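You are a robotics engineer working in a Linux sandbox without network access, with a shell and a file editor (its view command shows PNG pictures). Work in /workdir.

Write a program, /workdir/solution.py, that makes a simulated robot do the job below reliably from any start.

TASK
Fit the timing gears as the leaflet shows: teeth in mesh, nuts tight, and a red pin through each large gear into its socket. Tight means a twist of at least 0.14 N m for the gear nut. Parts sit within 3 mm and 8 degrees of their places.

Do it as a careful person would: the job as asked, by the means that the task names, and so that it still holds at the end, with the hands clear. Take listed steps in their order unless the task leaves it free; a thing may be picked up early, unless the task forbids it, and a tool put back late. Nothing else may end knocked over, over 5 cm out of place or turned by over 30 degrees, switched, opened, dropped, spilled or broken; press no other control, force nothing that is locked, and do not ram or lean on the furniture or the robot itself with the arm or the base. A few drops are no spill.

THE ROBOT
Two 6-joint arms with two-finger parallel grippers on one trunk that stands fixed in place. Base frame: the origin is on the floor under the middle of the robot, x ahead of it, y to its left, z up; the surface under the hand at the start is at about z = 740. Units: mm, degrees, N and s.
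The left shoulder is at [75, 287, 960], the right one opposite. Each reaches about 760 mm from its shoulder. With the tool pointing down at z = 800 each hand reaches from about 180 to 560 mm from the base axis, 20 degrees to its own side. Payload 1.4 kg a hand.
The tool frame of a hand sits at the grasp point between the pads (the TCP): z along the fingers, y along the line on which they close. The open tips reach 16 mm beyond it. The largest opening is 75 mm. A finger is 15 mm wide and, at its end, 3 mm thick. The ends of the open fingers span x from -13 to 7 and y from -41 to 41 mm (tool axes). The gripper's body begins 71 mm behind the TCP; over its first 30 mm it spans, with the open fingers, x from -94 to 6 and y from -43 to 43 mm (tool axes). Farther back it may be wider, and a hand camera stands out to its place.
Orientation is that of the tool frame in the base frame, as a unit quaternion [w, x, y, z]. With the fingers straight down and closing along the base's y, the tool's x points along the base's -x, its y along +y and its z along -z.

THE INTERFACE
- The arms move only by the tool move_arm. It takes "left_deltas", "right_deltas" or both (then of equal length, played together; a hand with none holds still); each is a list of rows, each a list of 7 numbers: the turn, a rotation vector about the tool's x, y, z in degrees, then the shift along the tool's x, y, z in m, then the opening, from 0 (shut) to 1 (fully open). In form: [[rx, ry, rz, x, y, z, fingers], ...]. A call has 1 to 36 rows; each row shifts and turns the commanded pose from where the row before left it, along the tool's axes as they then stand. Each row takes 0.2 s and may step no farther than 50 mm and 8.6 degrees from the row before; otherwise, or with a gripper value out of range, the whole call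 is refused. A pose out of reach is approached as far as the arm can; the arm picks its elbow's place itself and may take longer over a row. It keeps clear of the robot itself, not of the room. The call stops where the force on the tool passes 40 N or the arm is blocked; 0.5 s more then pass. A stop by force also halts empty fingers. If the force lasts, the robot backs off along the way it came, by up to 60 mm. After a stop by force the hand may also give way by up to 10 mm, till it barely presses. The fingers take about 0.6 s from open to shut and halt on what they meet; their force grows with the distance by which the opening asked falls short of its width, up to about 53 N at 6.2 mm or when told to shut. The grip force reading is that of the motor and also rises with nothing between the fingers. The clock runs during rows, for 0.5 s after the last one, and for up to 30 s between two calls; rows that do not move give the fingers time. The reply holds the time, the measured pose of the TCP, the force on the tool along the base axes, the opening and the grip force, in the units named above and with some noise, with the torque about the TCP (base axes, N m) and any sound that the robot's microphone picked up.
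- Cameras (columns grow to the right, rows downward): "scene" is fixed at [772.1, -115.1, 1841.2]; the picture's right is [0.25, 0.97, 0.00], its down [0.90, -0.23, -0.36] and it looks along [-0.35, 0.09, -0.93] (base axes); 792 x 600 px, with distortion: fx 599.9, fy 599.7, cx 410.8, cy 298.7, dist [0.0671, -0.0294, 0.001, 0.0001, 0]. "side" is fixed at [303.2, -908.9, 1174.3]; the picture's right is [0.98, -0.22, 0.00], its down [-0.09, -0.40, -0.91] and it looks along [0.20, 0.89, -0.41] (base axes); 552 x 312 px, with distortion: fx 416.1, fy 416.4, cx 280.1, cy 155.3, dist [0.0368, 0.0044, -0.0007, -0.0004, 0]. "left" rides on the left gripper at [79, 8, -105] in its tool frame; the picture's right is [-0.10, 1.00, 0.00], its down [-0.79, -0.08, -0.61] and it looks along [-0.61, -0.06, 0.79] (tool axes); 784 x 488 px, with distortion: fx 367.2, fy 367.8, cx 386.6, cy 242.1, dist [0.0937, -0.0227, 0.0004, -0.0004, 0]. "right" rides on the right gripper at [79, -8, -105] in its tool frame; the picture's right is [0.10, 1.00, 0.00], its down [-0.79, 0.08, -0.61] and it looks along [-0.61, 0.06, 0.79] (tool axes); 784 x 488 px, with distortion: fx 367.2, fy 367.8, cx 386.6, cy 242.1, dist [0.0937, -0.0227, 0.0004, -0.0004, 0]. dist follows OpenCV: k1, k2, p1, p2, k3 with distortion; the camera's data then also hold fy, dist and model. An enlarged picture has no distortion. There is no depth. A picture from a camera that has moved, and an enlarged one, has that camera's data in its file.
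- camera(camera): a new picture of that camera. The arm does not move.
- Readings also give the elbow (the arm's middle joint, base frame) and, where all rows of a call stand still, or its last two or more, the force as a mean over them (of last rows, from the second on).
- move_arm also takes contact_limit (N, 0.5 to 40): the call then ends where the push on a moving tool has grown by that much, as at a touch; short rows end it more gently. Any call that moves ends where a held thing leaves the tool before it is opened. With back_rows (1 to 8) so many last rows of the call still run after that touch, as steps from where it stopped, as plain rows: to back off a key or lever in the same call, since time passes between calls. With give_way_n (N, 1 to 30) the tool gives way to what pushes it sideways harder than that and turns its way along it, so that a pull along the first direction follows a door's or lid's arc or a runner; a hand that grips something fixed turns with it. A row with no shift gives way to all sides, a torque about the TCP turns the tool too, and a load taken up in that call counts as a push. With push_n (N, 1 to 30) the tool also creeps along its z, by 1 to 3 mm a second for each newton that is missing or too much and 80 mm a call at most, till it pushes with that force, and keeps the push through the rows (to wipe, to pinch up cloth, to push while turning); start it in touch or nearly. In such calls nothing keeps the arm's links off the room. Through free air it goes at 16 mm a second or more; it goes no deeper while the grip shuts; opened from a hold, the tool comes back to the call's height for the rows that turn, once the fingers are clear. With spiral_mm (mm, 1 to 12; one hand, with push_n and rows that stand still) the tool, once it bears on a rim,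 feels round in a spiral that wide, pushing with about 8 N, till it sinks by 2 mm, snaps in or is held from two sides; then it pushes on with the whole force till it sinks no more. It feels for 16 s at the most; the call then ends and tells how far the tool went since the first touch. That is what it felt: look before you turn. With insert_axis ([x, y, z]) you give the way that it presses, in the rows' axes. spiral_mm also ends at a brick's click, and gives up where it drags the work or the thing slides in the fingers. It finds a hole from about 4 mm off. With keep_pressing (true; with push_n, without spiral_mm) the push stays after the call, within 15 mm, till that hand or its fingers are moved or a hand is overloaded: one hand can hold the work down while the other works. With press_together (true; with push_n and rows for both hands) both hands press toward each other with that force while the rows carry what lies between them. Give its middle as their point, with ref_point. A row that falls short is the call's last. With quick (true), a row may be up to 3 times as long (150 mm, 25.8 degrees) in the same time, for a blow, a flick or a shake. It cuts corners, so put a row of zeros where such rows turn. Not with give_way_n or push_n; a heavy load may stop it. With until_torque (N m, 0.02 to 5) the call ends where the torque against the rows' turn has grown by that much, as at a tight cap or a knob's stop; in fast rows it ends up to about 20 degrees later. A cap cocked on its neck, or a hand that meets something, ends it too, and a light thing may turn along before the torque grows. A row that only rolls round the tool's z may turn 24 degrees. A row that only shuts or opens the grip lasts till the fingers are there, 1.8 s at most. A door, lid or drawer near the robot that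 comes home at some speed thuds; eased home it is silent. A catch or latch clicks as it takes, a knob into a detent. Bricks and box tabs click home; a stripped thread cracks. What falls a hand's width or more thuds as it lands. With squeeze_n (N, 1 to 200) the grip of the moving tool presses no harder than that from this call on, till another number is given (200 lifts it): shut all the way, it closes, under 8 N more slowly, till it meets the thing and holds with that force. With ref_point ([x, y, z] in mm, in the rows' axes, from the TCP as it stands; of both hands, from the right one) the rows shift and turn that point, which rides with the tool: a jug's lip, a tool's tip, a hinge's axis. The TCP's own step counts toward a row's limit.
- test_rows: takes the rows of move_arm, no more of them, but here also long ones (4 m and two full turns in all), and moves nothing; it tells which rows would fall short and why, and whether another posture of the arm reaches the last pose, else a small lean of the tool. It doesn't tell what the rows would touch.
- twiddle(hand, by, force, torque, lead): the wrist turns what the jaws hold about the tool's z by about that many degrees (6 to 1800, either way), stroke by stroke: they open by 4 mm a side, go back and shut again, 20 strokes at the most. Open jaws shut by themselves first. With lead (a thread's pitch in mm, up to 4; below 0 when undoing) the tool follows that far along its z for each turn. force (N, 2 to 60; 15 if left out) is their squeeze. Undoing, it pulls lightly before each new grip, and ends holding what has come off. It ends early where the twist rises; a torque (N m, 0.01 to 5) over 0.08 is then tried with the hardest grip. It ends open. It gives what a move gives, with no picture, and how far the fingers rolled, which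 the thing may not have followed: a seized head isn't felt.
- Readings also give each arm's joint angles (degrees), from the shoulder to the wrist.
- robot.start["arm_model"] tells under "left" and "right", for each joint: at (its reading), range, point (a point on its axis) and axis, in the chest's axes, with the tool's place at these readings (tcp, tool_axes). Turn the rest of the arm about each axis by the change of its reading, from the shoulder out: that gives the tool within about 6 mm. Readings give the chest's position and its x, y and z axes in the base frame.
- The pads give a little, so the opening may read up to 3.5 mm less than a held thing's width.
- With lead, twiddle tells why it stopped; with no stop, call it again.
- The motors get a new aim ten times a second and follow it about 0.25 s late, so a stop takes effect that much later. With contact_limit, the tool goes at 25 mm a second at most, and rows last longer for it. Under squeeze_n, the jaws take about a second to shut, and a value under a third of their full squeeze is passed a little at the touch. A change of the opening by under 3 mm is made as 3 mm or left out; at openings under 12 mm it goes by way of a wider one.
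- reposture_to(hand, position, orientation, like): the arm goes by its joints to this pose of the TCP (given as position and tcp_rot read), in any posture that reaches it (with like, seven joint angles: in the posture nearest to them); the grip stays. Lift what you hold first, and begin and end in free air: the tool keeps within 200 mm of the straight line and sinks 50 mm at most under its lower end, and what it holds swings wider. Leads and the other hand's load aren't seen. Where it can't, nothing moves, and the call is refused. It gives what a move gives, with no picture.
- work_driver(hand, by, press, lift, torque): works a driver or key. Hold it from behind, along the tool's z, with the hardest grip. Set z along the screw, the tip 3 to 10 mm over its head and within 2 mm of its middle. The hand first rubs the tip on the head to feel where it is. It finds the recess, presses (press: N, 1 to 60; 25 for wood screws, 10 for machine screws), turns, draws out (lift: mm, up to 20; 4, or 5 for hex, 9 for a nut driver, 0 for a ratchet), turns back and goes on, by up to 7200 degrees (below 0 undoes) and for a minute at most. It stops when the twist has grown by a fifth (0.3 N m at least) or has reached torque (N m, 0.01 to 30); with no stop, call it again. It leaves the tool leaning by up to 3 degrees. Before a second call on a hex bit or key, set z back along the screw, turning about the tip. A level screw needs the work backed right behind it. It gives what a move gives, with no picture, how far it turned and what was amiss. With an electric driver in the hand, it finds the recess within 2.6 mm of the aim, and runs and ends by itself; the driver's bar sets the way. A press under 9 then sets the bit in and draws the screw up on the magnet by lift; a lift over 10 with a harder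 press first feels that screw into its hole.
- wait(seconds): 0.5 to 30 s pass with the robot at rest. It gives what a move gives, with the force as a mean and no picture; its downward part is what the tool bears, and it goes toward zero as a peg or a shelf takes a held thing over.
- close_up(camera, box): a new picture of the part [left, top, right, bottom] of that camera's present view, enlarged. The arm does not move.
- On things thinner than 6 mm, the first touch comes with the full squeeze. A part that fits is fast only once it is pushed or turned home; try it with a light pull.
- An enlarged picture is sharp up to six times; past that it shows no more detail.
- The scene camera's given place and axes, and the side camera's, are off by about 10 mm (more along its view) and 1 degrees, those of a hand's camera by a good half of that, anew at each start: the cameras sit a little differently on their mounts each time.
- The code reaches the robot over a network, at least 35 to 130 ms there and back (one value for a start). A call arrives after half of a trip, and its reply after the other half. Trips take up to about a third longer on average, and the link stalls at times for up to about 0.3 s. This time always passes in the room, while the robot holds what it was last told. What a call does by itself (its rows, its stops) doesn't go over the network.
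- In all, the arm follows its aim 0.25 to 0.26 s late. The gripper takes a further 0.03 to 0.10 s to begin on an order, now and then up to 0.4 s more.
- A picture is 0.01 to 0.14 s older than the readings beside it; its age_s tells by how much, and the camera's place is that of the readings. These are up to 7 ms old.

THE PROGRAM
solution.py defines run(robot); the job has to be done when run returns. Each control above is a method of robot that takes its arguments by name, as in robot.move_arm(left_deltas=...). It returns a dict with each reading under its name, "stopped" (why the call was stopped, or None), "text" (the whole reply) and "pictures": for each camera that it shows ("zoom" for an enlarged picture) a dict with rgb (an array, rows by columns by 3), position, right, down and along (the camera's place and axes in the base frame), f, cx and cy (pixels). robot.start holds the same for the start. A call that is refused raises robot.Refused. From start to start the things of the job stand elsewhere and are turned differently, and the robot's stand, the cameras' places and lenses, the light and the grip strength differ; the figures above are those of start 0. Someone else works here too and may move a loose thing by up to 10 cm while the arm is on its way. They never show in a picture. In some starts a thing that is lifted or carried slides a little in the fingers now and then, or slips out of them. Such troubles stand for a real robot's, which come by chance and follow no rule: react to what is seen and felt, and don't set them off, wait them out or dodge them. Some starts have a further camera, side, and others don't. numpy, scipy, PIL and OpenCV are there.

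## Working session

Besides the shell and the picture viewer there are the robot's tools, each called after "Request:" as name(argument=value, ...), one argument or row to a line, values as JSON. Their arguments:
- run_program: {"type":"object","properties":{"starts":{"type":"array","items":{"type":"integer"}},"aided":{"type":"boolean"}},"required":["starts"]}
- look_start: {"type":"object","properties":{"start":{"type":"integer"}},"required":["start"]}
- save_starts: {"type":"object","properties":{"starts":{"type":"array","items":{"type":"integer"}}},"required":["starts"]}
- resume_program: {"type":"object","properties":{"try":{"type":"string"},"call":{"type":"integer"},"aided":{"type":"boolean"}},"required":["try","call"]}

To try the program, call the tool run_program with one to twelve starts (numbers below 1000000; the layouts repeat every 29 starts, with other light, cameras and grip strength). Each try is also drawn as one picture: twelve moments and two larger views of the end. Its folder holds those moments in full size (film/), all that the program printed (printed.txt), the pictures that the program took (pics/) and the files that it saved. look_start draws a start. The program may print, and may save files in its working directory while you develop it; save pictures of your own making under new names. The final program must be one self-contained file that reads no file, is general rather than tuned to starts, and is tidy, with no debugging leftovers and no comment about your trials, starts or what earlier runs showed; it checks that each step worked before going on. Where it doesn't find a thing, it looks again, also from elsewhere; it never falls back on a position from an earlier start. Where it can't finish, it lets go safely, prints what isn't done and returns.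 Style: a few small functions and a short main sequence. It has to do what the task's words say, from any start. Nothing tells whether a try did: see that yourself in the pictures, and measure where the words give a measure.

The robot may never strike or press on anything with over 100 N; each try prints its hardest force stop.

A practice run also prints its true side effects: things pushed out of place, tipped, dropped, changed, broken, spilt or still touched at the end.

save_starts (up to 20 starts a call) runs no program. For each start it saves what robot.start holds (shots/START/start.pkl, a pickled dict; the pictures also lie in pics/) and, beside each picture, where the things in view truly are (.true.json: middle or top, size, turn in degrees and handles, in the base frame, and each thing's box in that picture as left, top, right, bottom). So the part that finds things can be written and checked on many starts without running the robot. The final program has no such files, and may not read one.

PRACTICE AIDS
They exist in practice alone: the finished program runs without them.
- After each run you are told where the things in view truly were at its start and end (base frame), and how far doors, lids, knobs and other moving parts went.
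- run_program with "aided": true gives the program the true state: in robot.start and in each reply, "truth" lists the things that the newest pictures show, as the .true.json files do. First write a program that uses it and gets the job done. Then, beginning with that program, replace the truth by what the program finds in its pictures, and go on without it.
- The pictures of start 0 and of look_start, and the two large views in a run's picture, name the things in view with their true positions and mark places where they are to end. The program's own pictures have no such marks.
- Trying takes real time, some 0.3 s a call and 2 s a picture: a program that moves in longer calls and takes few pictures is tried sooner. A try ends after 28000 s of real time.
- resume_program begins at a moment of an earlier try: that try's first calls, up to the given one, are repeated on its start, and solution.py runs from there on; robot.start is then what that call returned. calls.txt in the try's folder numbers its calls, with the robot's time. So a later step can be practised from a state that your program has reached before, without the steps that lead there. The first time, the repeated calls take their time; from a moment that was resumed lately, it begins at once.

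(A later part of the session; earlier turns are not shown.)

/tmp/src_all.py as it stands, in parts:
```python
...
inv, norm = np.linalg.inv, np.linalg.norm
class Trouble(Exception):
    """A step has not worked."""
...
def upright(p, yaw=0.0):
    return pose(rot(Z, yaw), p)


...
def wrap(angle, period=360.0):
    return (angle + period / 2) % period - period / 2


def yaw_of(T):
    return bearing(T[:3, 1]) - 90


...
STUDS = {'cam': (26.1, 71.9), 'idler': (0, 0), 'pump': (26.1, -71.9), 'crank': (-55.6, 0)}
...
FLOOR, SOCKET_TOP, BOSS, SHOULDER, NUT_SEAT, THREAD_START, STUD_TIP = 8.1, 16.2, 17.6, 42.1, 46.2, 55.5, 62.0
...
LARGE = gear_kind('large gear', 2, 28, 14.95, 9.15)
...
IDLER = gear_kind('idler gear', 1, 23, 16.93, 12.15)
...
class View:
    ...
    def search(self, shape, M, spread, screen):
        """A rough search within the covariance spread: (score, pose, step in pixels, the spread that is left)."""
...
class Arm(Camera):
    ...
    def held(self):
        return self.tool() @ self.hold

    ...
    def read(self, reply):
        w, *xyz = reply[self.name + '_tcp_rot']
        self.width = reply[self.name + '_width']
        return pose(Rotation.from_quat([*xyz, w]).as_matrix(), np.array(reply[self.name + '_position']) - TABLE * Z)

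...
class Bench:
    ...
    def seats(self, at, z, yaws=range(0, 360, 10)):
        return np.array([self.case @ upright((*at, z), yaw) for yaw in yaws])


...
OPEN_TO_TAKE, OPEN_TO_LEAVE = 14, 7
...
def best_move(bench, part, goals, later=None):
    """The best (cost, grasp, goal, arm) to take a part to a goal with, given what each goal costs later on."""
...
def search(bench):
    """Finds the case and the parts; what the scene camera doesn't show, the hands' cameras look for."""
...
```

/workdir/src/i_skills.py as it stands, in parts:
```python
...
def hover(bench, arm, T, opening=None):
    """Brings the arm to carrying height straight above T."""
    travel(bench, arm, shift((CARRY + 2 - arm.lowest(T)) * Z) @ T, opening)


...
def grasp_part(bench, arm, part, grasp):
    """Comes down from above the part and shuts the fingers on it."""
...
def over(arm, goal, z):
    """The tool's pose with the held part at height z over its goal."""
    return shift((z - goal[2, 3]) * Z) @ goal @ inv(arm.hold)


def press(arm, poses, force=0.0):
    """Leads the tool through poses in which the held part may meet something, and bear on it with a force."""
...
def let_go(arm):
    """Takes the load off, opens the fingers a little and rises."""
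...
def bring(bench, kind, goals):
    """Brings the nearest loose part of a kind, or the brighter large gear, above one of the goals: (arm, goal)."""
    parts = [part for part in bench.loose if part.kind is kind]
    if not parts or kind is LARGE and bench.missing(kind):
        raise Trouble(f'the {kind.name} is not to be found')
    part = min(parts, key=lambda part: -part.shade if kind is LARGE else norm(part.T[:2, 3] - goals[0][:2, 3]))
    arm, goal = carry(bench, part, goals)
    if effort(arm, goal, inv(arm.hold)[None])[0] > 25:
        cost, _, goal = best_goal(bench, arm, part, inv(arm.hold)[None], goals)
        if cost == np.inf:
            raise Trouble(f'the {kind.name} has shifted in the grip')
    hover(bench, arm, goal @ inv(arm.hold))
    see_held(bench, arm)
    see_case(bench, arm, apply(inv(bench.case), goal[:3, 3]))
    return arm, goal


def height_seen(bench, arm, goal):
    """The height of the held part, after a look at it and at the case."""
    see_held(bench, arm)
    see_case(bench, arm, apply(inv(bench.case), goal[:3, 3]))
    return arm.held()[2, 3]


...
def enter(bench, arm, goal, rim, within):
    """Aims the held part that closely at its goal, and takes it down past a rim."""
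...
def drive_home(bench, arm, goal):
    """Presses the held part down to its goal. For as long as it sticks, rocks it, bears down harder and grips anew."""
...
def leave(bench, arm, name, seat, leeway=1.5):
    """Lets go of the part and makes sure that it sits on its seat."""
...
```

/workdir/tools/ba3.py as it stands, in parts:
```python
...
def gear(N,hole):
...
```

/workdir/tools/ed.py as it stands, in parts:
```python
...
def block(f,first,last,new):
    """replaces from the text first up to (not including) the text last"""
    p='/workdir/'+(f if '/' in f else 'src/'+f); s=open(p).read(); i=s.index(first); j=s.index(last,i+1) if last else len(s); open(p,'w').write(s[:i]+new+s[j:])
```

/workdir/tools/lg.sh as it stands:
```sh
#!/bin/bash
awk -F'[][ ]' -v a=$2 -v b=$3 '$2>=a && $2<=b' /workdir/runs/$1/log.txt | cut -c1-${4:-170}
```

```bash
cd /workdir; tools/lg.sh 029_start4 726 2500 150 | grep -v "case \(left\|right\)" | grep -v "inspect scene" | grep -v " held " | head -90; ls runs/029_start4 | head -30
```

```text
[726 t833]    inspect left washer@(600.7 69.4 42.1 y119.0 t0.2) 0.76 case:(25.9 72.6 42.1 y120.1 t0.2)
[726 t833]  ===== 7 fit_washer idler real 931 cpu 53
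[726 t833]  > bring  washer 
[726 t833]   plan_move right pick (550.2 -264.8 27.8 y109.3 t139.6) goal (573.4 -2.6 47.1 y128.9 t0.0) tool (565.8 1.9 63.1 y148.9 t140.0) direct True
[733 t855]   inspect right washer@(551.0 -282.1 7.2 y87.8 t10.8) 0.67
[733 t855]   plan_move right pick (549.6 -273.1 23.1 y118.3 t139.8) goal (573.4 -2.6 47.1 y118.9 t0.0) tool (565.8 1.9 63.1 y148.9 t140.0) direct True
[735 t858]   inspect right washer@(550.0 -281.2 7.7 y87.5 t10.7) 0.75
[739 t862]   inspect right washer@(548.3 -281.2 4.8 y87.8 t5.2) 0.65
[745 t868]   grasp_part width 26.7 off [ 3.12 -2.73 -3.12  1.06  0.67  0.85]
[749 t872]   TROUBLE in bring the washer has shifted in the grip
[749 t872]  FAILED the washer has shifted in the grip
[749 t872]  > free_hands 
[750 t873]   > set_down  right (380.9 -395.7 0.0 y-135.0 t0.0)
[756 t888]    press 0.7 n1 at (-186.6 -396.9 -0.2 y-133.7 t0.5) F [-1.3, 0.4, 2.8]
[760 t899]  > search 
[760 t899]   > survey 
[777 t899]   survey missing [] clutter 98 places 150 shades [np.float64(1.92), np.float64(0.54)]
[777 t899]  > bring  washer 
[777 t899]   plan_move right pick (550.5 -319.9 27.9 y99.1 t139.4) goal (573.4 -2.6 47.1 y138.9 t0.0) tool (565.8 1.9 63.1 y148.9 t140.0) direct True
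[782 t914]   inspect right washer@(550.1 -337.0 7.8 y87.1 t11.5) 0.68
[782 t914]   plan_move right pick (550.2 -327.1 23.2 y107.4 t136.8) goal (573.4 -2.6 47.1 y128.9 t0.0) tool (565.8 1.9 63.1 y148.9 t140.0) direct True
[786 t919]   inspect right washer@(549.5 -337.1 8.2 y87.1 t12.1) 0.67
[789 t922]   inspect right washer@(547.9 -337.2 3.7 y87.4 t6.1) 0.68
[794 t928]   TROUBLE in grasp_part the fingers don't get round the washer
[794 t928]  FAILED the fingers don't get round the washer
[794 t928]  > free_hands 
[797 t940]  > search 
[797 t940]   > survey 
[815 t940]   survey missing [] clutter 100 places 150 shades [np.float64(1.92), np.float64(0.54)]
[815 t940]  > bring  washer 
[815 t940]   plan_move right pick (549.7 -327.3 16.5 y-50.0 t145.0) goal (573.4 -2.6 47.1 y78.9 t0.0) tool (566.6 -6.4 63.6 y28.9 t145.0) direct True
[819 t953]   inspect right washer@(547.7 -337.7 0.0 y0.0 t0.0) 0.78
[819 t953]   plan_move right pick (542.7 -331.8 16.5 y-50.0 t145.0) goal (573.4 -2.6 47.1 y78.9 t0.0) tool (566.6 -6.4 63.6 y28.9 t145.0) direct True
[823 t957]   inspect right washer@(548.3 -336.3 0.0 y0.0 t0.0) 0.73
[826 t960]   inspect right washer@(547.5 -336.6 0.0 y0.0 t0.0) 0.69
[831 t965]   grasp_part width 26.2 off [ 0.32 -0.59  0.31  0.12 -0.01  0.01]
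[839 t975]  > enter  right (573.4 -2.6 47.1 y78.9 t0.0) 62.00 1.00
[842 t977]   height_seen off [-0.47  1.31] z 67.0 tilt [0.15 0.09] yaw 0.1
[845 t981]   press 0.0 n1 at (0.3 -0.2 55.3 y80.0 t0.2) F [0.0, -0.8, 0.7]
[846 t982]  press 0.0 n1 at (0.8 0.1 53.9 y80.1 t0.0) F [-1.1, -0.6, 3.4]
[846 t982]  > leave  right idler washer  3.50
[849 t985]   > sits  right washer@(574.1 -2.6 53.9 y79.0 t0.0)  3.50
[853 t988]    poor fit 0.25 (573.4 -2.6 42.1 y79.0 t0.0)
[853 t988]    poor fit 0.24 (573.4 -2.6 42.1 y79.0 t0.0)
[853 t988]    TROUBLE in inspect the washer is not where it should be
[857 t991]    poor fit 0.17 (573.4 -2.6 42.1 y79.0 t0.0)
[857 t991]    poor fit 0.30 (573.4 -2.6 42.1 y79.0 t0.0)
[857 t991]    TROUBLE in inspect the washer is not where it should be
[862 t996]    poor fit 0.19 (573.4 -2.6 42.1 y79.0 t0.0)
[862 t996]    poor fit 0.20 (573.4 -2.6 42.1 y79.0 t0.0)
[862 t996]    TROUBLE in inspect the washer is not where it should be
[862 t996]   TROUBLE in leave the washer doesn't sit in its place
[862 t996]  FAILED the washer doesn't sit in its place
[862 t996]  > free_hands 
[864 t1006]  > search 
[864 t1006]   > survey 
[881 t1006]   survey missing [] clutter 110 places 153 shades [np.float64(1.92), np.float64(0.54)]
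[881 t1006]  > bring  washer 
[881 t1006]   plan_move left pick (569.2 0.8 59.4 y-30.9 t142.9) goal (573.4 -2.6 47.1 y78.9 t0.0) tool (565.8 1.9 63.1 y-31.1 t140.0) direct True
[886 t1022]   poor fit 0.34 (575.5 -4.2 43.0 y78.9 t4.7)
[886 t1022]   poor fit 0.34 (575.5 -4.2 43.0 y78.9 t4.7)
[886 t1022]   TROUBLE in inspect the washer is not where it should be
[886 t1022]  FAILED the washer is not where it should be
[886 t1022]  > free_hands 
[888 t1032]  > search 
[888 t1032]   > survey 
[905 t1032]   survey missing [] clutter 111 places 153 shades [np.float64(1.92), np.float64(0.54)]
[905 t1032]  > bring  washer 
[905 t1032]   plan_move left pick (569.2 2.5 59.3 y-41.3 t141.3) goal (573.4 -2.6 47.1 y88.9 t0.0) tool (566.7 1.4 63.6 y-31.1 t145.0) direct True
[910 t1047]   poor fit 0.33 (575.3 -3.9 43.3 y78.9 t4.5)
[910 t1047]   poor fit 0.33 (575.3 -3.9 43.3 y78.9 t4.5)
[910 t1047]   TROUBLE in inspect the washer is not where it should be
[910 t1047]  FAILED the washer is not where it should be
[910 t1047]  > free_hands 
[912 t1057]  > search 
[912 t1057]   > survey 
[929 t1057]   survey missing [] clutter 110 places 153 shades [np.float64(1.92), np.float64(0.54)]
[929 t1057]  > bring  washer 
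[929 t1057]   plan_move left pick (569.0 1.7 59.3 y-30.7 t139.2) goal (429.2 87.3 0.0 y90.0 t0.0) tool (420.2 90.6 15.6 y-20.0 t136.0) direct False
[933 t1071]   poor fit 0.30 (575.5 -4.3 43.3 y78.8 t7.5)
[933 t1071]   inspect left washer@(573.7 -2.6 49.7 y78.9 t8.8) 0.69 case:(0.3 0.0 49.7 y80.0 t8.8)
[933 t1071]   plan_move right pick (566.5 -3.2 66.5 y9.3 t144.6) goal (477.5 -154.2 0.0 y90.0 t0.0) tool (468.5 -157.5 15.6 y20.0 t136.0) direct False
[939 t1092]   inspect right washer@(575.7 -4.5 50.2 y78.9 t8.4) 0.69 case:(2.4 -1.8 50.2 y80.1 t8.4)
[941 t1093]   inspect right washer@(574.5 -2.0 50.2 y78.9 t8.4) 0.55 case:(1.1 0.7 50.2 y80.1 t8.4)
[947 t1100]   TROUBLE in check_grip the washer is not in the grip
[947 t1100]  FAILED the washer is not in the grip
[947 t1100]  > free_hands 
[948 t1101]   > set_down  right (477.5 -154.2 0.0 y90.0 t0.0)
[950 t1107]    TROUBLE in check_grip the washer is not in the grip
[952 t1112]    TROUBLE in check_grip the washer is not in the grip
calls.txt
film
film.png
log.pkl
log.txt
ov
pics
printed.txt
solution.py
start.pkl
state_00.pkl
state_01.pkl
state_02.pkl
state_03.pkl
state_04.pkl
state_05.pkl
state_06.pkl
state_07.pkl
```

```bash
cd /workdir; tools/lg.sh 029_start4 161 256 170 | grep -v "case \(left\|right\)" ; echo ....;  tools/lg.sh 029_start4 345 418 170 | grep -v "case \(left\|right\)" | grep -v "inspect scene"
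```

```text
[161 t194]  inspect left large gear@(601.4 68.7 17.6 y64.8 t0.1) 0.89 case:(26.6 71.9 17.6 y66.0 t0.1)
[161 t194]  see_gears timing [-0.3]
[161 t194]  ===== 3 fit_gear idler real 192 cpu 13
[161 t194]  > bring  idler gear 
[161 t194]   plan_move left pick (632.0 444.3 29.5 y9.6 t145.0) goal (573.4 -2.6 17.6 y-27.9 t0.0) tool (566.5 1.0 47.1 y-27.9 t145.0) direct True
[165 t202]   inspect left idler gear@(640.7 451.1 -0.1 y9.3 t0.1) 0.85
[165 t202]   plan_move left pick (633.1 449.8 29.4 y9.3 t145.0) goal (573.4 -2.6 17.6 y-27.9 t0.0) tool (566.5 1.0 47.1 y-27.9 t145.0) direct True
[167 t203]   inspect left idler gear@(641.0 450.8 -0.1 y9.4 t0.2) 0.86
[170 t206]   poor fit 0.03 (641.0 450.8 -0.1 y9.4 t0.2)
[170 t206]   poor fit 0.02 (641.0 450.8 -0.1 y9.4 t0.2)
[170 t206]   TROUBLE in inspect the idler gear is not where it should be
[170 t206]  FAILED the idler gear is not where it should be
[170 t206]  > free_hands 
[172 t215]  > search 
[172 t215]   > survey 
[173 t215]    inspect scene large gear@(658.7 -246.9 -0.0 y-145.7 t0.1) 0.90
[174 t215]    poor fit 0.01 (641.0 450.8 -0.1 y9.4 t0.2)
[174 t215]    TROUBLE in inspect the idler gear is not where it should be
[175 t215]    inspect scene crank gear@(696.9 348.8 -0.0 y13.2 t0.0) 0.92
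[176 t215]    inspect scene pin@(408.8 -259.9 -0.0 y0.0 t0.0) 0.83
[177 t215]    inspect scene pin@(472.9 -299.0 -0.0 y0.0 t0.0) 0.87
[178 t215]    inspect scene washer@(553.1 -273.2 11.8 y89.3 t0.7) 0.78
[179 t215]    inspect scene washer@(554.3 -217.5 11.6 y89.7 t0.4) 0.81
[180 t215]    inspect scene washer@(551.8 -328.7 12.3 y89.1 t0.7) 0.83
[181 t215]    inspect scene washer@(550.7 -384.1 12.9 y87.8 t1.1) 0.79
[182 t215]    inspect scene nut@(751.4 -154.0 0.0 y0.8 t0.0) 0.66
[183 t215]    inspect scene nut@(405.7 -62.1 -0.0 y-3.1 t0.0) 0.76
[184 t215]    inspect scene nut@(712.1 -104.9 0.0 y50.9 t0.0) 0.69
[185 t215]    inspect scene nut@(393.7 0.8 -0.0 y7.6 t0.0) 0.76
[194 t215]    inspect scene idler gear@(602.0 362.1 -0.0 y9.9 t0.0) 0.92
[194 t215]   survey missing [] clutter 84 places 140 shades [np.float64(0.54), np.float64(1.92)]
[194 t215]  > bring  idler gear 
[194 t215]   plan_move left pick (594.2 362.1 29.5 y-0.1 t145.0) goal (573.4 -2.6 17.6 y-27.9 t0.0) tool (567.2 2.1 47.1 y-37.9 t145.0) direct True
[198 t228]   inspect left idler gear@(603.6 364.8 -0.0 y9.9 t0.0) 0.86
[198 t228]   plan_move left pick (595.8 364.8 29.5 y-0.1 t145.0) goal (573.4 -2.6 17.6 y-27.9 t0.0) tool (567.2 2.1 47.1 y-37.9 t145.0) direct True
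[200 t230]   inspect left idler gear@(603.7 364.6 0.0 y10.0 t0.0) 0.86
[204 t233]   inspect left idler gear@(603.7 364.9 -0.0 y9.9 t0.0) 0.88
[210 t239]   grasp_part width 33.2 off [-1.07  0.04  0.16 -0.05 -0.11  0.02]
[213 t242]   held 0.88 moved [ 0.93  0.   -0.23 -0.03  0.09  0.1 ]
[217 t250]   held 0.86 moved [-0.03 -0.01 -0.   -0.01 -0.03  0.01]
[218 t250]  > enter  left (573.4 -2.6 17.6 y-27.9 t0.0) 62.00 1.50
[220 t251]   held 0.83 moved [-0.08  0.02  0.   -0.04  0.01 -0.01]
[221 t251]   height_seen off [-2.09  1.86] z 70.1 tilt [ 0.92 -0.75] yaw 0.3
[225 t256]   press 0.0 n1 at (0.7 0.3 55.0 y-26.6 t0.7) F [1.2, -1.1, -2.9]
[225 t256]  > enter  left (573.4 -2.6 17.6 y-27.9 t0.0) 42.10 1.00
[228 t259]   held 0.86 moved [ 0.06 -0.01 -0.09  0.09  0.03  0.05]
[229 t259]   height_seen off [-0.84  3.29] z 46.0 tilt [ 0.77 -0.76] yaw 0.3
[232 t262]   press 0.0 n1 at (1.4 -0.0 40.0 y-26.6 t0.9) F [0.5, 0.9, -3.0]
[234 t263]   held 0.86 moved [-0.02  0.    0.03 -0.02 -0.01 -0.  ]
[235 t263]   height_seen off [1.25 0.83] z 40.1 tilt [ 0.71 -0.55] yaw 0.2
[236 t270]   press 1.5 n27 at (1.7 -0.5 39.3 y-26.5 t0.4) F [-0.2, 0.3, -3.1]
[237 t271]   press 0.0 n1 at (1.9 0.0 38.7 y-26.5 t0.7) F [-0.4, 0.5, -2.5]
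[239 t272]   held 0.87 moved [-0.01 -0.01 -0.    0.   -0.    0.02]
[240 t272]   height_seen off [ 1.29 -0.18] z 38.8 tilt [ 0.35 -0.5 ] yaw 0.2
[240 t272]  > drive_home  left (573.4 -2.6 17.6 y-27.9 t0.0)
[241 t275]   press 4.5 n1 at (2.7 -0.7 33.2 y-26.5 t0.4) F [-4.5, 2.6, 9.2]
[243 t276]   held 0.86 moved [ 0.    0.02 -0.01  0.01  0.07  0.03]
[244 t276]   height_seen off [ 1.46 -0.47] z 33.5 tilt [ 0.38 -0.47] yaw 0.1
[245 t280]   press 5.0 n4 at (2.4 -2.3 32.7 y-27.2 t0.3) F [-3.5, 2.3, 7.5]
[247 t281]   held 0.83 moved [ 0.15  0.01 -0.24  0.18  2.92  0.72]
[248 t281]   height_seen off [ 1.08 -0.73] z 32.9 tilt [ 2.32 -1.81] yaw -1.0
[249 t286]   press 6.0 n4 at (3.8 -3.7 30.4 y-28.1 t2.4) F [-4.0, 2.7, 7.7]
[251 t287]   held 0.28 moved [-0.27 -0.12  0.3  -0.74  4.91  1.16]
[251 t287]   held 0.79 moved [ 1.13 -0.01 -1.79  5.    8.13  5.34]
[252 t287]   height_seen off [ 0.17 -0.14] z 31.2 tilt [ 8.09 -6.76] yaw -8.7
[253 t291]   press 10.0 n4 at (1.3 -0.7 31.3 y-35.5 t10.1) F [-2.5, 1.8, 11.8]
[254 t293]   press 5.0 n1 at (0.2 -1.4 30.5 y-35.3 t10.2) F [-1.7, 0.9, 7.3]
[256 t294]   held 0.80 moved [-0.01 -0.04 -0.11  0.48  0.28  0.22]
....
[345 t386]   held 0.82 moved [ 0.09  0.01 -0.01 -0.03  0.02 -0.02]
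[346 t386]   height_seen off [-1.14  0.78] z 42.9 tilt [1.21 0.4 ] yaw 0.2
[347 t392]   press 1.5 n27 at (-1.0 1.1 41.7 y-26.4 t1.4) F [-1.5, -0.5, -1.6]
[348 t394]   press 0.0 n1 at (-0.6 1.0 41.2 y-26.6 t1.7) F [-0.6, -0.9, -1.4]
[350 t395]   held 0.82 moved [-0.05  0.01  0.08 -0.05 -0.03 -0.01]
[351 t395]   height_seen off [-0.9   0.86] z 41.6 tilt [1.62 0.41] yaw 0.2
[353 t396]   held 0.84 moved [-0.01 -0.02 -0.02  0.02 -0.01  0.01]
[354 t396]   height_seen off [-1.05  0.75] z 42.1 tilt [1.64 0.49] yaw 0.4
[359 t403]   press 0.0 n1 at (-1.0 0.9 42.4 y-26.5 t1.4) F [0.3, 0.1, -1.1]
[361 t404]   held 0.82 moved [-0.    0.01  0.03 -0.02  0.01  0.01]
[362 t404]   height_seen off [-0.98  0.78] z 42.3 tilt [1.34 0.53] yaw 0.3
[363 t410]   press 1.5 n27 at (-0.1 -0.2 41.8 y-26.7 t1.2) F [1.0, 0.3, -1.1]
[364 t412]   press 0.0 n1 at (-0.5 0.6 41.8 y-26.6 t1.4) F [0.4, 0.1, -1.6]
[366 t413]   held 0.83 moved [ 0.03 -0.01 -0.01  0.06 -0.    0.01]
[367 t413]   height_seen off [-0.93  0.79] z 41.9 tilt [1.36 0.66] yaw 0.1
[369 t414]   held 0.80 moved [-0.01  0.03  0.03 -0.08  0.04 -0.05]
[370 t414]   height_seen off [-1.02  0.9 ] z 47.2 tilt [1.62 0.75] yaw 0.2
[375 t421]   press 0.0 n1 at (-0.7 0.6 41.8 y-26.6 t1.3) F [0.2, 0.1, -1.4]
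[377 t422]   held 0.80 moved [-0.04 -0.01  0.04 -0.   -0.04  0.02]
[378 t422]   height_seen off [-0.89  0.79] z 42.4 tilt [1.18 0.44] yaw 0.1
[380 t432]   press 1.5 n27 at (0.2 -0.1 39.8 y-26.7 t1.1) F [0.7, -0.3, -2.6]
[381 t433]   press 0.0 n1 at (0.0 0.8 39.7 y-26.6 t1.2) F [0.5, 0.0, -2.0]
[383 t434]   held 0.84 moved [ 0.03 -0.01 -0.02  0.02  0.03  0.  ]
[384 t434]   height_seen off [-0.55  0.68] z 39.8 tilt [1.16 0.54] yaw 0.1
[384 t434]   TROUBLE in enter the idler gear doesn't go in
[384 t434]  FAILED the idler gear doesn't go in
[384 t434]  > free_hands 
[385 t436]   > set_down  right (429.2 87.3 0.0 y0.0 t0.0)
[390 t444]    held 0.89 moved [-0.06 -0.03  0.08  0.09 -0.3   0.05]
[392 t448]    press 3.5 n1 at (-141.6 92.4 11.7 y1.3 t1.1) F [-2.0, -2.2, 3.1]
[397 t461]  > search 
[397 t461]   > survey 
[418 t461]   survey missing [] clutter 83 places 140 shades [np.float64(0.54), np.float64(1.92)]
[418 t461]  > bring  idler gear 
[418 t461]   plan_move right pick (427.7 79.7 29.5 y40.8 t145.0) goal (573.4 -2.6 17.6 y-12.2 t0.0) tool (566.5 -6.3 47.1 y27.8 t145.0) direct True
```

```bash
cd /workdir; cat > tools/dh.py <<'E'
import re,sys,glob
for d in sorted(sys.argv[1:]):
    L=open(d+'/log.txt').read().split('\n'); out=[]; step=''
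    i=0
    while i<len(L):
        l=L[i]
        if '=====' in l: step=' '.join(l.split('=====')[1].split()[1:3]).replace('fit_','').replace(' real','')
        if '> drive_home' in l:
            s=[]; j=i+1; f=0
            while j<len(L) and '> leave' not in L[j] and 'FAILED' not in L[j]:
                m=re.search(r'press ([\d.]+) n(\d+)',L[j])
                if m: f=max(f,float(m.group(1)))
                m=re.search(r'height_seen off \[(.*?)\] z ([\d.-]+) tilt \[(.*?)\]',L[j])
                if m:
                    t=sum(float(x)**2 for x in m.group(3).split())**.5
                    s.append('%.0fN:%s/%.0f'%(f,m.group(2),t)); f=0
                j+=1
            if len(s)>1: out.append('  %s: %s'%(step,' '.join(s)))
            i=j
        i+=1
    print(d); print('\n'.join(out))
E
python3 tools/dh.py runs/029* runs/026* runs/023*
```

```text
runs/023_start1
  gear idler: 4N:33.5/1 5N:33.3/0 6N:32.9/0 10N:29.4/1 16N:17.5/0
runs/023_start18
  gear idler: 4N:35.6/1 5N:35.4/0 6N:33.7/0 10N:33.5/0 16N:22.4/0 23N:17.6/0
runs/023_start2
  gear idler: 4N:35.6/1 5N:34.2/1 6N:33.2/1 10N:29.5/5 16N:17.9/1
runs/023_start20
  gear idler: 4N:35.6/1 5N:35.1/0 6N:33.8/1 10N:32.8/3 16N:17.8/0
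runs/023_start23
  gear idler: 4N:32.2/6 5N:32.1/7 6N:31.0/4 10N:30.2/6
runs/023_start26
  gear idler: 4N:33.3/0 5N:31.5/0 6N:29.5/0 10N:20.0/0 16N:17.4/0
runs/023_start3
  gear idler: 4N:35.6/0 5N:35.1/0 6N:33.5/0 10N:32.2/0 16N:22.8/2 23N:21.2/5 29N:18.3/3
runs/023_start4

runs/023_start5
  gear idler: 4N:34.0/0 5N:33.4/1 6N:33.1/1 10N:32.5/0 16N:19.1/1 23N:17.5/0
runs/023_start6
  gear idler: 4N:35.2/1 5N:34.9/1 6N:33.4/1 10N:33.0/1 16N:24.3/1 23N:17.4/0
runs/023_start7

runs/023_start8
  gear idler: 4N:33.4/0 5N:32.7/0 6N:27.0/0 10N:26.7/0 16N:17.6/0
runs/026_start10
  gear idler: 4N:33.2/3 5N:33.0/4 6N:31.9/8 10N:31.8/8 16N:30.6/8 23N:26.8/8 29N:23.1/6 35N:21.5/5 40N:18.2/2
runs/026_start17
  gear idler: 4N:35.3/0 5N:34.9/0 6N:33.2/0 10N:31.5/0 16N:17.5/0
runs/026_start2
  gear idler: 4N:35.1/1 5N:33.7/1 6N:32.9/1 10N:25.8/1 16N:17.7/0
runs/026_start20
  gear idler: 4N:35.5/0 5N:35.2/0 6N:34.3/0 10N:32.9/1 16N:17.9/1
runs/026_start23
  gear idler: 4N:34.2/0 5N:33.6/0 6N:33.3/0 10N:27.9/0 16N:17.5/0
runs/026_start24

runs/026_start26
  gear idler: 4N:32.7/0 5N:28.8/0 6N:25.3/0 10N:19.3/0 16N:17.6/0
runs/026_start28

runs/026_start4

runs/026_start5
  gear idler: 4N:34.7/0 5N:34.0/0 6N:33.3/0 10N:31.9/1 16N:19.7/0 23N:17.5/0
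runs/026_start6
  gear idler: 4N:33.6/1 5N:33.6/1 6N:33.4/1 10N:32.5/1 16N:20.2/0 23N:17.5/0
runs/026_start7
  gear idler: 4N:33.5/0 5N:33.5/0 6N:33.1/0 10N:28.4/1 16N:17.6/0
runs/029_start1
  gear idler: 4N:34.5/0 5N:33.6/0 6N:33.1/0 10N:28.9/0 16N:17.6/0
runs/029_start10
  gear idler: 4N:35.6/8 5N:32.4/10 6N:31.4/11 10N:31.3/11 16N:31.2/11 23N:31.1/11
  gear idler: 4N:30.2/4 5N:29.9/5 6N:29.5/7 10N:29.1/9 16N:29.1/9 23N:28.4/9 29N:18.4/3
runs/029_start17
  gear idler: 4N:35.3/0 5N:35.2/1 6N:33.5/1 10N:33.0/1 16N:18.1/2
runs/029_start2
  gear idler: 4N:33.4/0 5N:32.0/6 6N:31.6/7 10N:30.5/9 16N:29.9/10 23N:29.7/10 29N:17.7/1
runs/029_start20
  gear idler: 4N:35.4/0 5N:34.5/0 6N:33.5/1 10N:31.0/0 16N:17.7/0
runs/029_start22
  gear idler: 4N:33.7/0 5N:33.6/0 6N:33.4/0 10N:28.0/0 16N:17.5/0
runs/029_start23
  gear idler: 4N:34.1/0 5N:33.3/1 6N:32.7/3 10N:30.3/5 16N:29.6/5 23N:25.8/4 40N:17.6/0
runs/029_start24
  gear idler: 4N:34.8/4 5N:33.5/4 6N:32.5/6 10N:32.1/7 16N:31.5/7 23N:31.4/8 29N:18.0/1
runs/029_start28

runs/029_start4
  gear idler: 4N:33.5/1 5N:32.9/3 6N:31.2/11 10N:30.7/11 16N:30.4/10 23N:28.9/9
runs/029_start6
  gear idler: 4N:32.5/0 5N:32.6/0 6N:32.4/1 10N:32.1/1 16N:26.0/1 23N:17.6/0
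runs/029_start7
  gear idler: 4N:33.2/0 5N:33.3/1 6N:32.8/2 10N:29.9/10 16N:30.1/10 29N:27.0/8 35N:18.3/2
```

```bash
cd /workdir; grep -H "FAILED" runs/023*/log.txt runs/026*/log.txt runs/029*/log.txt | sed 's/runs\///; s/\/log.txt:/ /; s/ t[0-9]*\]/]/; s/ FAILED//' | awk '{k=$1; $1=""; a[k]=a[k] ";" $0} END{for(k in a) print k, a[k]}' | sort | sed 's/ the / /g; s/is not in grip/SLIP/g; s/is not where it should be/MOVED/g; s/has shifted in grip/SHIFT/g; s/is not to be found/LOST/g' | cut -c1-330
```

```text
023_start1 ; [873] nut MOVED
023_start18 ; [93] large gear SLIP; [244] large gear SLIP
023_start2 ; [331] washer SHIFT; [471] washer doesn't sit in its place; [616] washer MOVED; [716] washer MOVED; [830] washer MOVED; [851] washer MOVED
023_start20 ; [217] idler gear SLIP
023_start23 ; [135] idler gear MOVED; [205] idler gear SHIFT; [397] a idler gear LOST; [577] a idler gear LOST; [757] a idler gear LOST; [939] a idler gear LOST
023_start26 ; [196] arm is held up; [220] arm is held up; [244] arm is held up; [268] arm is held up; [292] arm is held up; [316] arm is held up
023_start4 ; [120] large gear MOVED; [215] large gear is out of reach; [297] large gear SLIP; [391] large gear is out of reach; [481] large gear is out of reach; [571] large gear is out of reach
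023_start5 ; [174] large gear MOVED
023_start6 ; [224] crank gear SLIP; [376] washer SHIFT; [533] a washer LOST; [684] a washer LOST; [830] a washer LOST; [980] a washer LOST; [1129] a washer LOST
023_start7 ; [54] bush MOVED; [80] bush MOVED; [110] bush MOVED; [141] bush MOVED; [170] bush MOVED; [198] bush MOVED
026_start10 ; [214] no hand can take large gear to its place; [236] no hand can take large gear to its place; [257] no hand can take large gear to its place; [278] no hand can take large gear to its place; [298] no hand can take large gear to its place; [318] no hand can take large gear to its place
026_start20 ; [195] arm is held up
026_start23 ; [105] large gear is caught on something; [1102] no hand can take pin to its place; [1113] no hand can take pin to its place; [1122] no hand can take pin to its place; [1131] no hand can take pin to its place; [1140] no hand can take pin to its place; [1149] no hand can take pin to its place
026_start24 ; [101] large gear MOVED; [191] arm is held up
026_start26 ; [120] idler gear MOVED
026_start28 ; [61] no hand can take bush to its place; [90] no hand can take bush to its place; [115] no hand can take bush to its place; [138] no hand can take bush to its place; [161] no hand can take bush to its place; [184] no hand can take bush to its place
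026_start4 ; [135] arm is held up
026_start5 ; [502] nut MOVED
026_start6 ; [98] large gear SLIP; [267] large gear doesn't go in; [410] washer doesn't sit in its place; [434] washer MOVED; [459] washer MOVED; [483] washer MOVED; [505] washer MOVED; [527] washer MOVED
026_start7 ; [59] bush MOVED; [298] large gear MOVED; [437] washer doesn't sit in its place; [457] washer MOVED; [892] arm is held up
029_start10 ; [227] idler gear MOVED
029_start2 ; [227] idler gear MOVED; [372] large gear SLIP; [687] nut MOVED; [1479] nut LOST; [1663] nut LOST; [1844] nut LOST; [2027] nut LOST; [2205] nut LOST; [2391] nut LOST
029_start22 ; [194] idler gear SLIP
029_start23 ; [192] idler gear MOVED; [406] crank gear SLIP; [941] nut SLIP; [1441] nut LOST; [1613] nut LOST; [1788] nut LOST; [1956] nut LOST; [2123] nut LOST; [2294] nut LOST
029_start24 ; [267] idler gear doesn't go in; [406] large gear MOVED; [703] nut SHIFT
029_start28 ; [84] bush MOVED; [285] bush LOST; [474] bush LOST; [669] bush LOST; [861] bush LOST; [1053] bush LOST
029_start4 ; [170] idler gear MOVED; [280] fingers don't get round idler gear; [384] idler gear doesn't go in; [422] idler gear MOVED; [749] washer SHIFT; [794] fingers don't get round washer; [862] washer doesn't sit in its place; [886] washer MOVED; [910] washer MOVED; [947] washer SLIP
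029_start7 ; [88] bush SHIFT; [469] washer is caught on something; [507] washer SLIP
```

```bash
cd /workdir; for x in "023_start18 93" "023_start18 244" "023_start20 217" "023_start4 297" "023_start6 224" "026_start6 98" "029_start2 372" "029_start22 194" "029_start23 406" "029_start23 941" "029_start7 88" "029_start7 507" "029_start24 703"; do set -- $x; echo "== $x"; tools/lg.sh $1 $(( $2 - 22 )) $2 400 | grep "grasp_part\|TROUBLE\|!!\|> enter" | tail -4 | cut -c1-150 | sed 's/off \[.*//'; tools/lg.sh $1 $(( $2 - 22 )) $2 400 | grep "plan_move" | tail -1 | awk '{print "   from",$6,$7,"to",$12,$13}';  tools/lg.sh $1 $(( $2 + 1 )) $(( $2 + 200 )) 400 | grep "plan_move" | head -1 | awk '{print "   next",$6,$7}'; done 2>&1 | cut -c1-140
```

```text
== 023_start18 93
[71 t88]  > enter  left (475.4 88.4 17.6 y-30.5 t0.0) 42.10 1.00
[92 t109]   grasp_part width 29.4 
[93 t111]   !! stopped in row 5 (left hand): the held thing left the tool; the commanded pose is now the measured one
[93 t111]   TROUBLE in check_grip the large gear is not in the grip
   from (546.0 299.3 to (502.1 160.1
   next (542.0 299.1
== 023_start18 244
[224 t246]   grasp_part width 29.4 
[243 t280]   grasp_part width 29.2 
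[244 t282]   !! stopped in row 6 (left hand): the held thing left the tool; the commanded pose is now the measured one
[244 t282]   TROUBLE in check_grip the large gear is not in the grip
   from (337.6 235.0 to (501.0 16.3
   next (351.0 241.3
== 023_start20 217
[216 t223]   grasp_part width 32.6 
[217 t224]   !! stopped in row 6 (left hand): the held thing left the tool; the commanded pose is now the measured one
[217 t224]   TROUBLE in check_grip the idler gear is not in the grip
   from (451.6 319.3 to (485.3 -103.0
   next (445.2 319.3
== 023_start4 297
[279 t298]   grasp_part width 29.2 
[296 t316]   grasp_part width 29.2 
[297 t318]   !! stopped in row 6 (left hand): the held thing left the tool; the commanded pose is now the measured one
[297 t318]   TROUBLE in check_grip the large gear is not in the grip
   from (424.0 90.4 to (429.2 87.3
   next (422.7 89.3
== 023_start6 224
[223 t255]   grasp_part width 28.8 
[224 t257]   !! stopped in row 6 (left hand): the held thing left the tool; the commanded pose is now the measured one
[224 t257]   TROUBLE in check_grip the crank gear is not in the grip
   from (428.6 254.2 to (388.0 41.4
   next (440.2 227.6
== 026_start6 98
[95 t137]   grasp_part width 29.1 
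[98 t141]   !! stopped in row 4 (left hand): the held thing left the tool; the commanded pose is now the measured one
[98 t141]   TROUBLE in check_grip the large gear is not in the grip
   from (572.6 261.0 to (469.3 113.8
   next (560.3 256.6
== 029_start2 372
[371 t480]   grasp_part width 29.6 
[372 t482]   !! stopped in row 8 (right hand): the held thing left the tool; the commanded pose is now the measured one
[372 t482]   TROUBLE in check_grip the large gear is not in the grip
   from (747.0 -403.8 to (377.7 41.1
   next (740.3 -404.3
== 029_start22 194
[190 t259]   grasp_part width 33.2 
[194 t265]   !! stopped in row 9 (left hand): the held thing left the tool; the commanded pose is now the measured one
[194 t265]   TROUBLE in check_grip the idler gear is not in the grip
   from (401.5 487.2 to (478.5 3.9
   next (423.7 408.7
== 029_start23 406
[405 t489]   grasp_part width 29.1 
[406 t490]   !! stopped in row 6 (left hand): the held thing left the tool; the commanded pose is now the measured one
[406 t490]   TROUBLE in check_grip the crank gear is not in the grip
   from (455.9 247.5 to (476.6 -46.2
   next (451.0 244.6
== 029_start23 941
[937 t1220]   grasp_part width 16.0 
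[941 t1225]   !! stopped in row 6 (right hand): the held thing left the tool; the commanded pose is now the measured one
[941 t1225]   TROUBLE in check_grip the nut is not in the grip
   from (458.3 -268.8 to (532.2 -46.9
   next (512.9 -516.5
== 029_start7 88
[82 t118]   grasp_part width 22.4 
[88 t127]   TROUBLE in see_held the bush has shifted in the grip
   from (724.1 453.1 to (605.7 47.9
   next (619.2 382.6
== 029_start7 507
[507 t594]   TROUBLE in check_grip the washer is not in the grip
   from (561.3 -138.1 to (427.3 -0.6
   next (558.2 -135.1
== 029_start24 703
[700 t812]   grasp_part width 16.0 
[703 t815]   TROUBLE in see_held the nut has shifted in the grip
   from (690.6 -161.7 to (477.4 78.6
   next (423.1 127.5
```

```bash
cd /workdir; cp -r src src_029; cd tools; cat > /tmp/e1.py <<'E'
from ed import *
block('i_skills.py','def drive_home','def see_fitted','''def drive_home(bench, arm, goal):
    """Presses the held part home; where it sticks, rocks it and bears down harder.

    The tool is aimed only just ahead of the part, or the soft arm would push it over.
    """
    part, home = arm.part, goal[2, 3]
    for force, rock in (1, 0), (4, 6), (11, 3), (16, 3), (21, 3), (26, 5), (31, 3), (36, 7):
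        before = np.inf
        while home + 0.5 < arm.held()[2, 3] < before - 2:
            before = arm.held()[2, 3]
            turned = [goal @ upright((0, 0, 0), turn) for turn in ((0, rock, -rock, 0) if rock else (0,))]
            press(arm, [over(arm, T, max(before - 6, home - 1)) for T in turned], part.kind.weight + force)
        if force > 5:
            press(arm, [over(arm, goal, max(arm.held()[2, 3], home))], part.kind.weight + 2)
        with suppress(Trouble):
            if height_seen(bench, arm, goal) < home + 1.2:
                return
    let_go(arm)
    raise Trouble(f"the {part.kind.name} doesn't go home")


def take_hold(bench, part, goal):
    """Grips a part on its stud with the arm that can best move it to the goal."""
    cost, grasp, _, arm = best_move(bench, part, goal[None])
    if cost == np.inf:
        raise Trouble(f'no hand can get at the {part.kind.name}')
    hover(bench, arm, part.T @ grasp, part.kind.width + OPEN_TO_TAKE)
    grasp_part(bench, arm, part, grasp)
    return arm


''')
block('j_steps.py','    arm, goal = bring(bench, kind, bench.seats(STUDS[stud], BOSS, yaws))','    drive_home(bench, arm, goal)\n    leave(bench, arm, name','''    goals = bench.seats(STUDS[stud], BOSS, yaws)
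    stuck = [part for part in bench.loose if part.kind is kind is IDLER and norm((part.T - goals[0])[:3, 3]) < 20]
    if stuck:  # lifting it off again would pull the bush along
        goal = min(goals, key=lambda T: abs(wrap(yaw_of(T) - yaw_of(stuck[0].T))))
        arm = take_hold(bench, stuck[0], goal)
    else:
        arm, goal = bring(bench, kind, goals)
        enter(bench, arm, goal, STUD_TIP, 1.5)
        enter(bench, arm, goal, SHOULDER, 1.0)
''')
block('j_steps.py','        cost, grasp, _, arm = best_move(bench, gear, goal[None])','        let_go(arm)','''        arm = take_hold(bench, gear, goal)
        press(arm, [arm.held() @ inv(gear.T) @ goal @ inv(arm.hold)], LARGE.weight)
''')
E
python3 - < /tmp/e1.py; cd ..; echo "LAST=4" > dev/res.py; tools/build.sh z wrap.py res.py; grep -n "def time_gears" -A14 src/j_steps.py
```

```text
143:def time_gears(bench, stud):
144-    """Turns the gears by a large one's hub till its hole lies over its socket."""
145-    gear = bench.fitted[stud]
146-    for _ in range(4):
147-        see_gears(bench)
148-        if abs(timing_error(bench, stud)) < 2:
149-            return
150-        goal = gear.T @ upright((0, 0, 0), -timing_error(bench, stud))
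151-        arm = take_hold(bench, gear, goal)
152-        press(arm, [arm.held() @ inv(gear.T) @ goal @ inv(arm.hold)], LARGE.weight)
153-        let_go(arm)
154-    raise Trouble(f"the {stud} gear's hole doesn't come over its socket")
155-
156-
157-def fit_pin(bench, stud):
```

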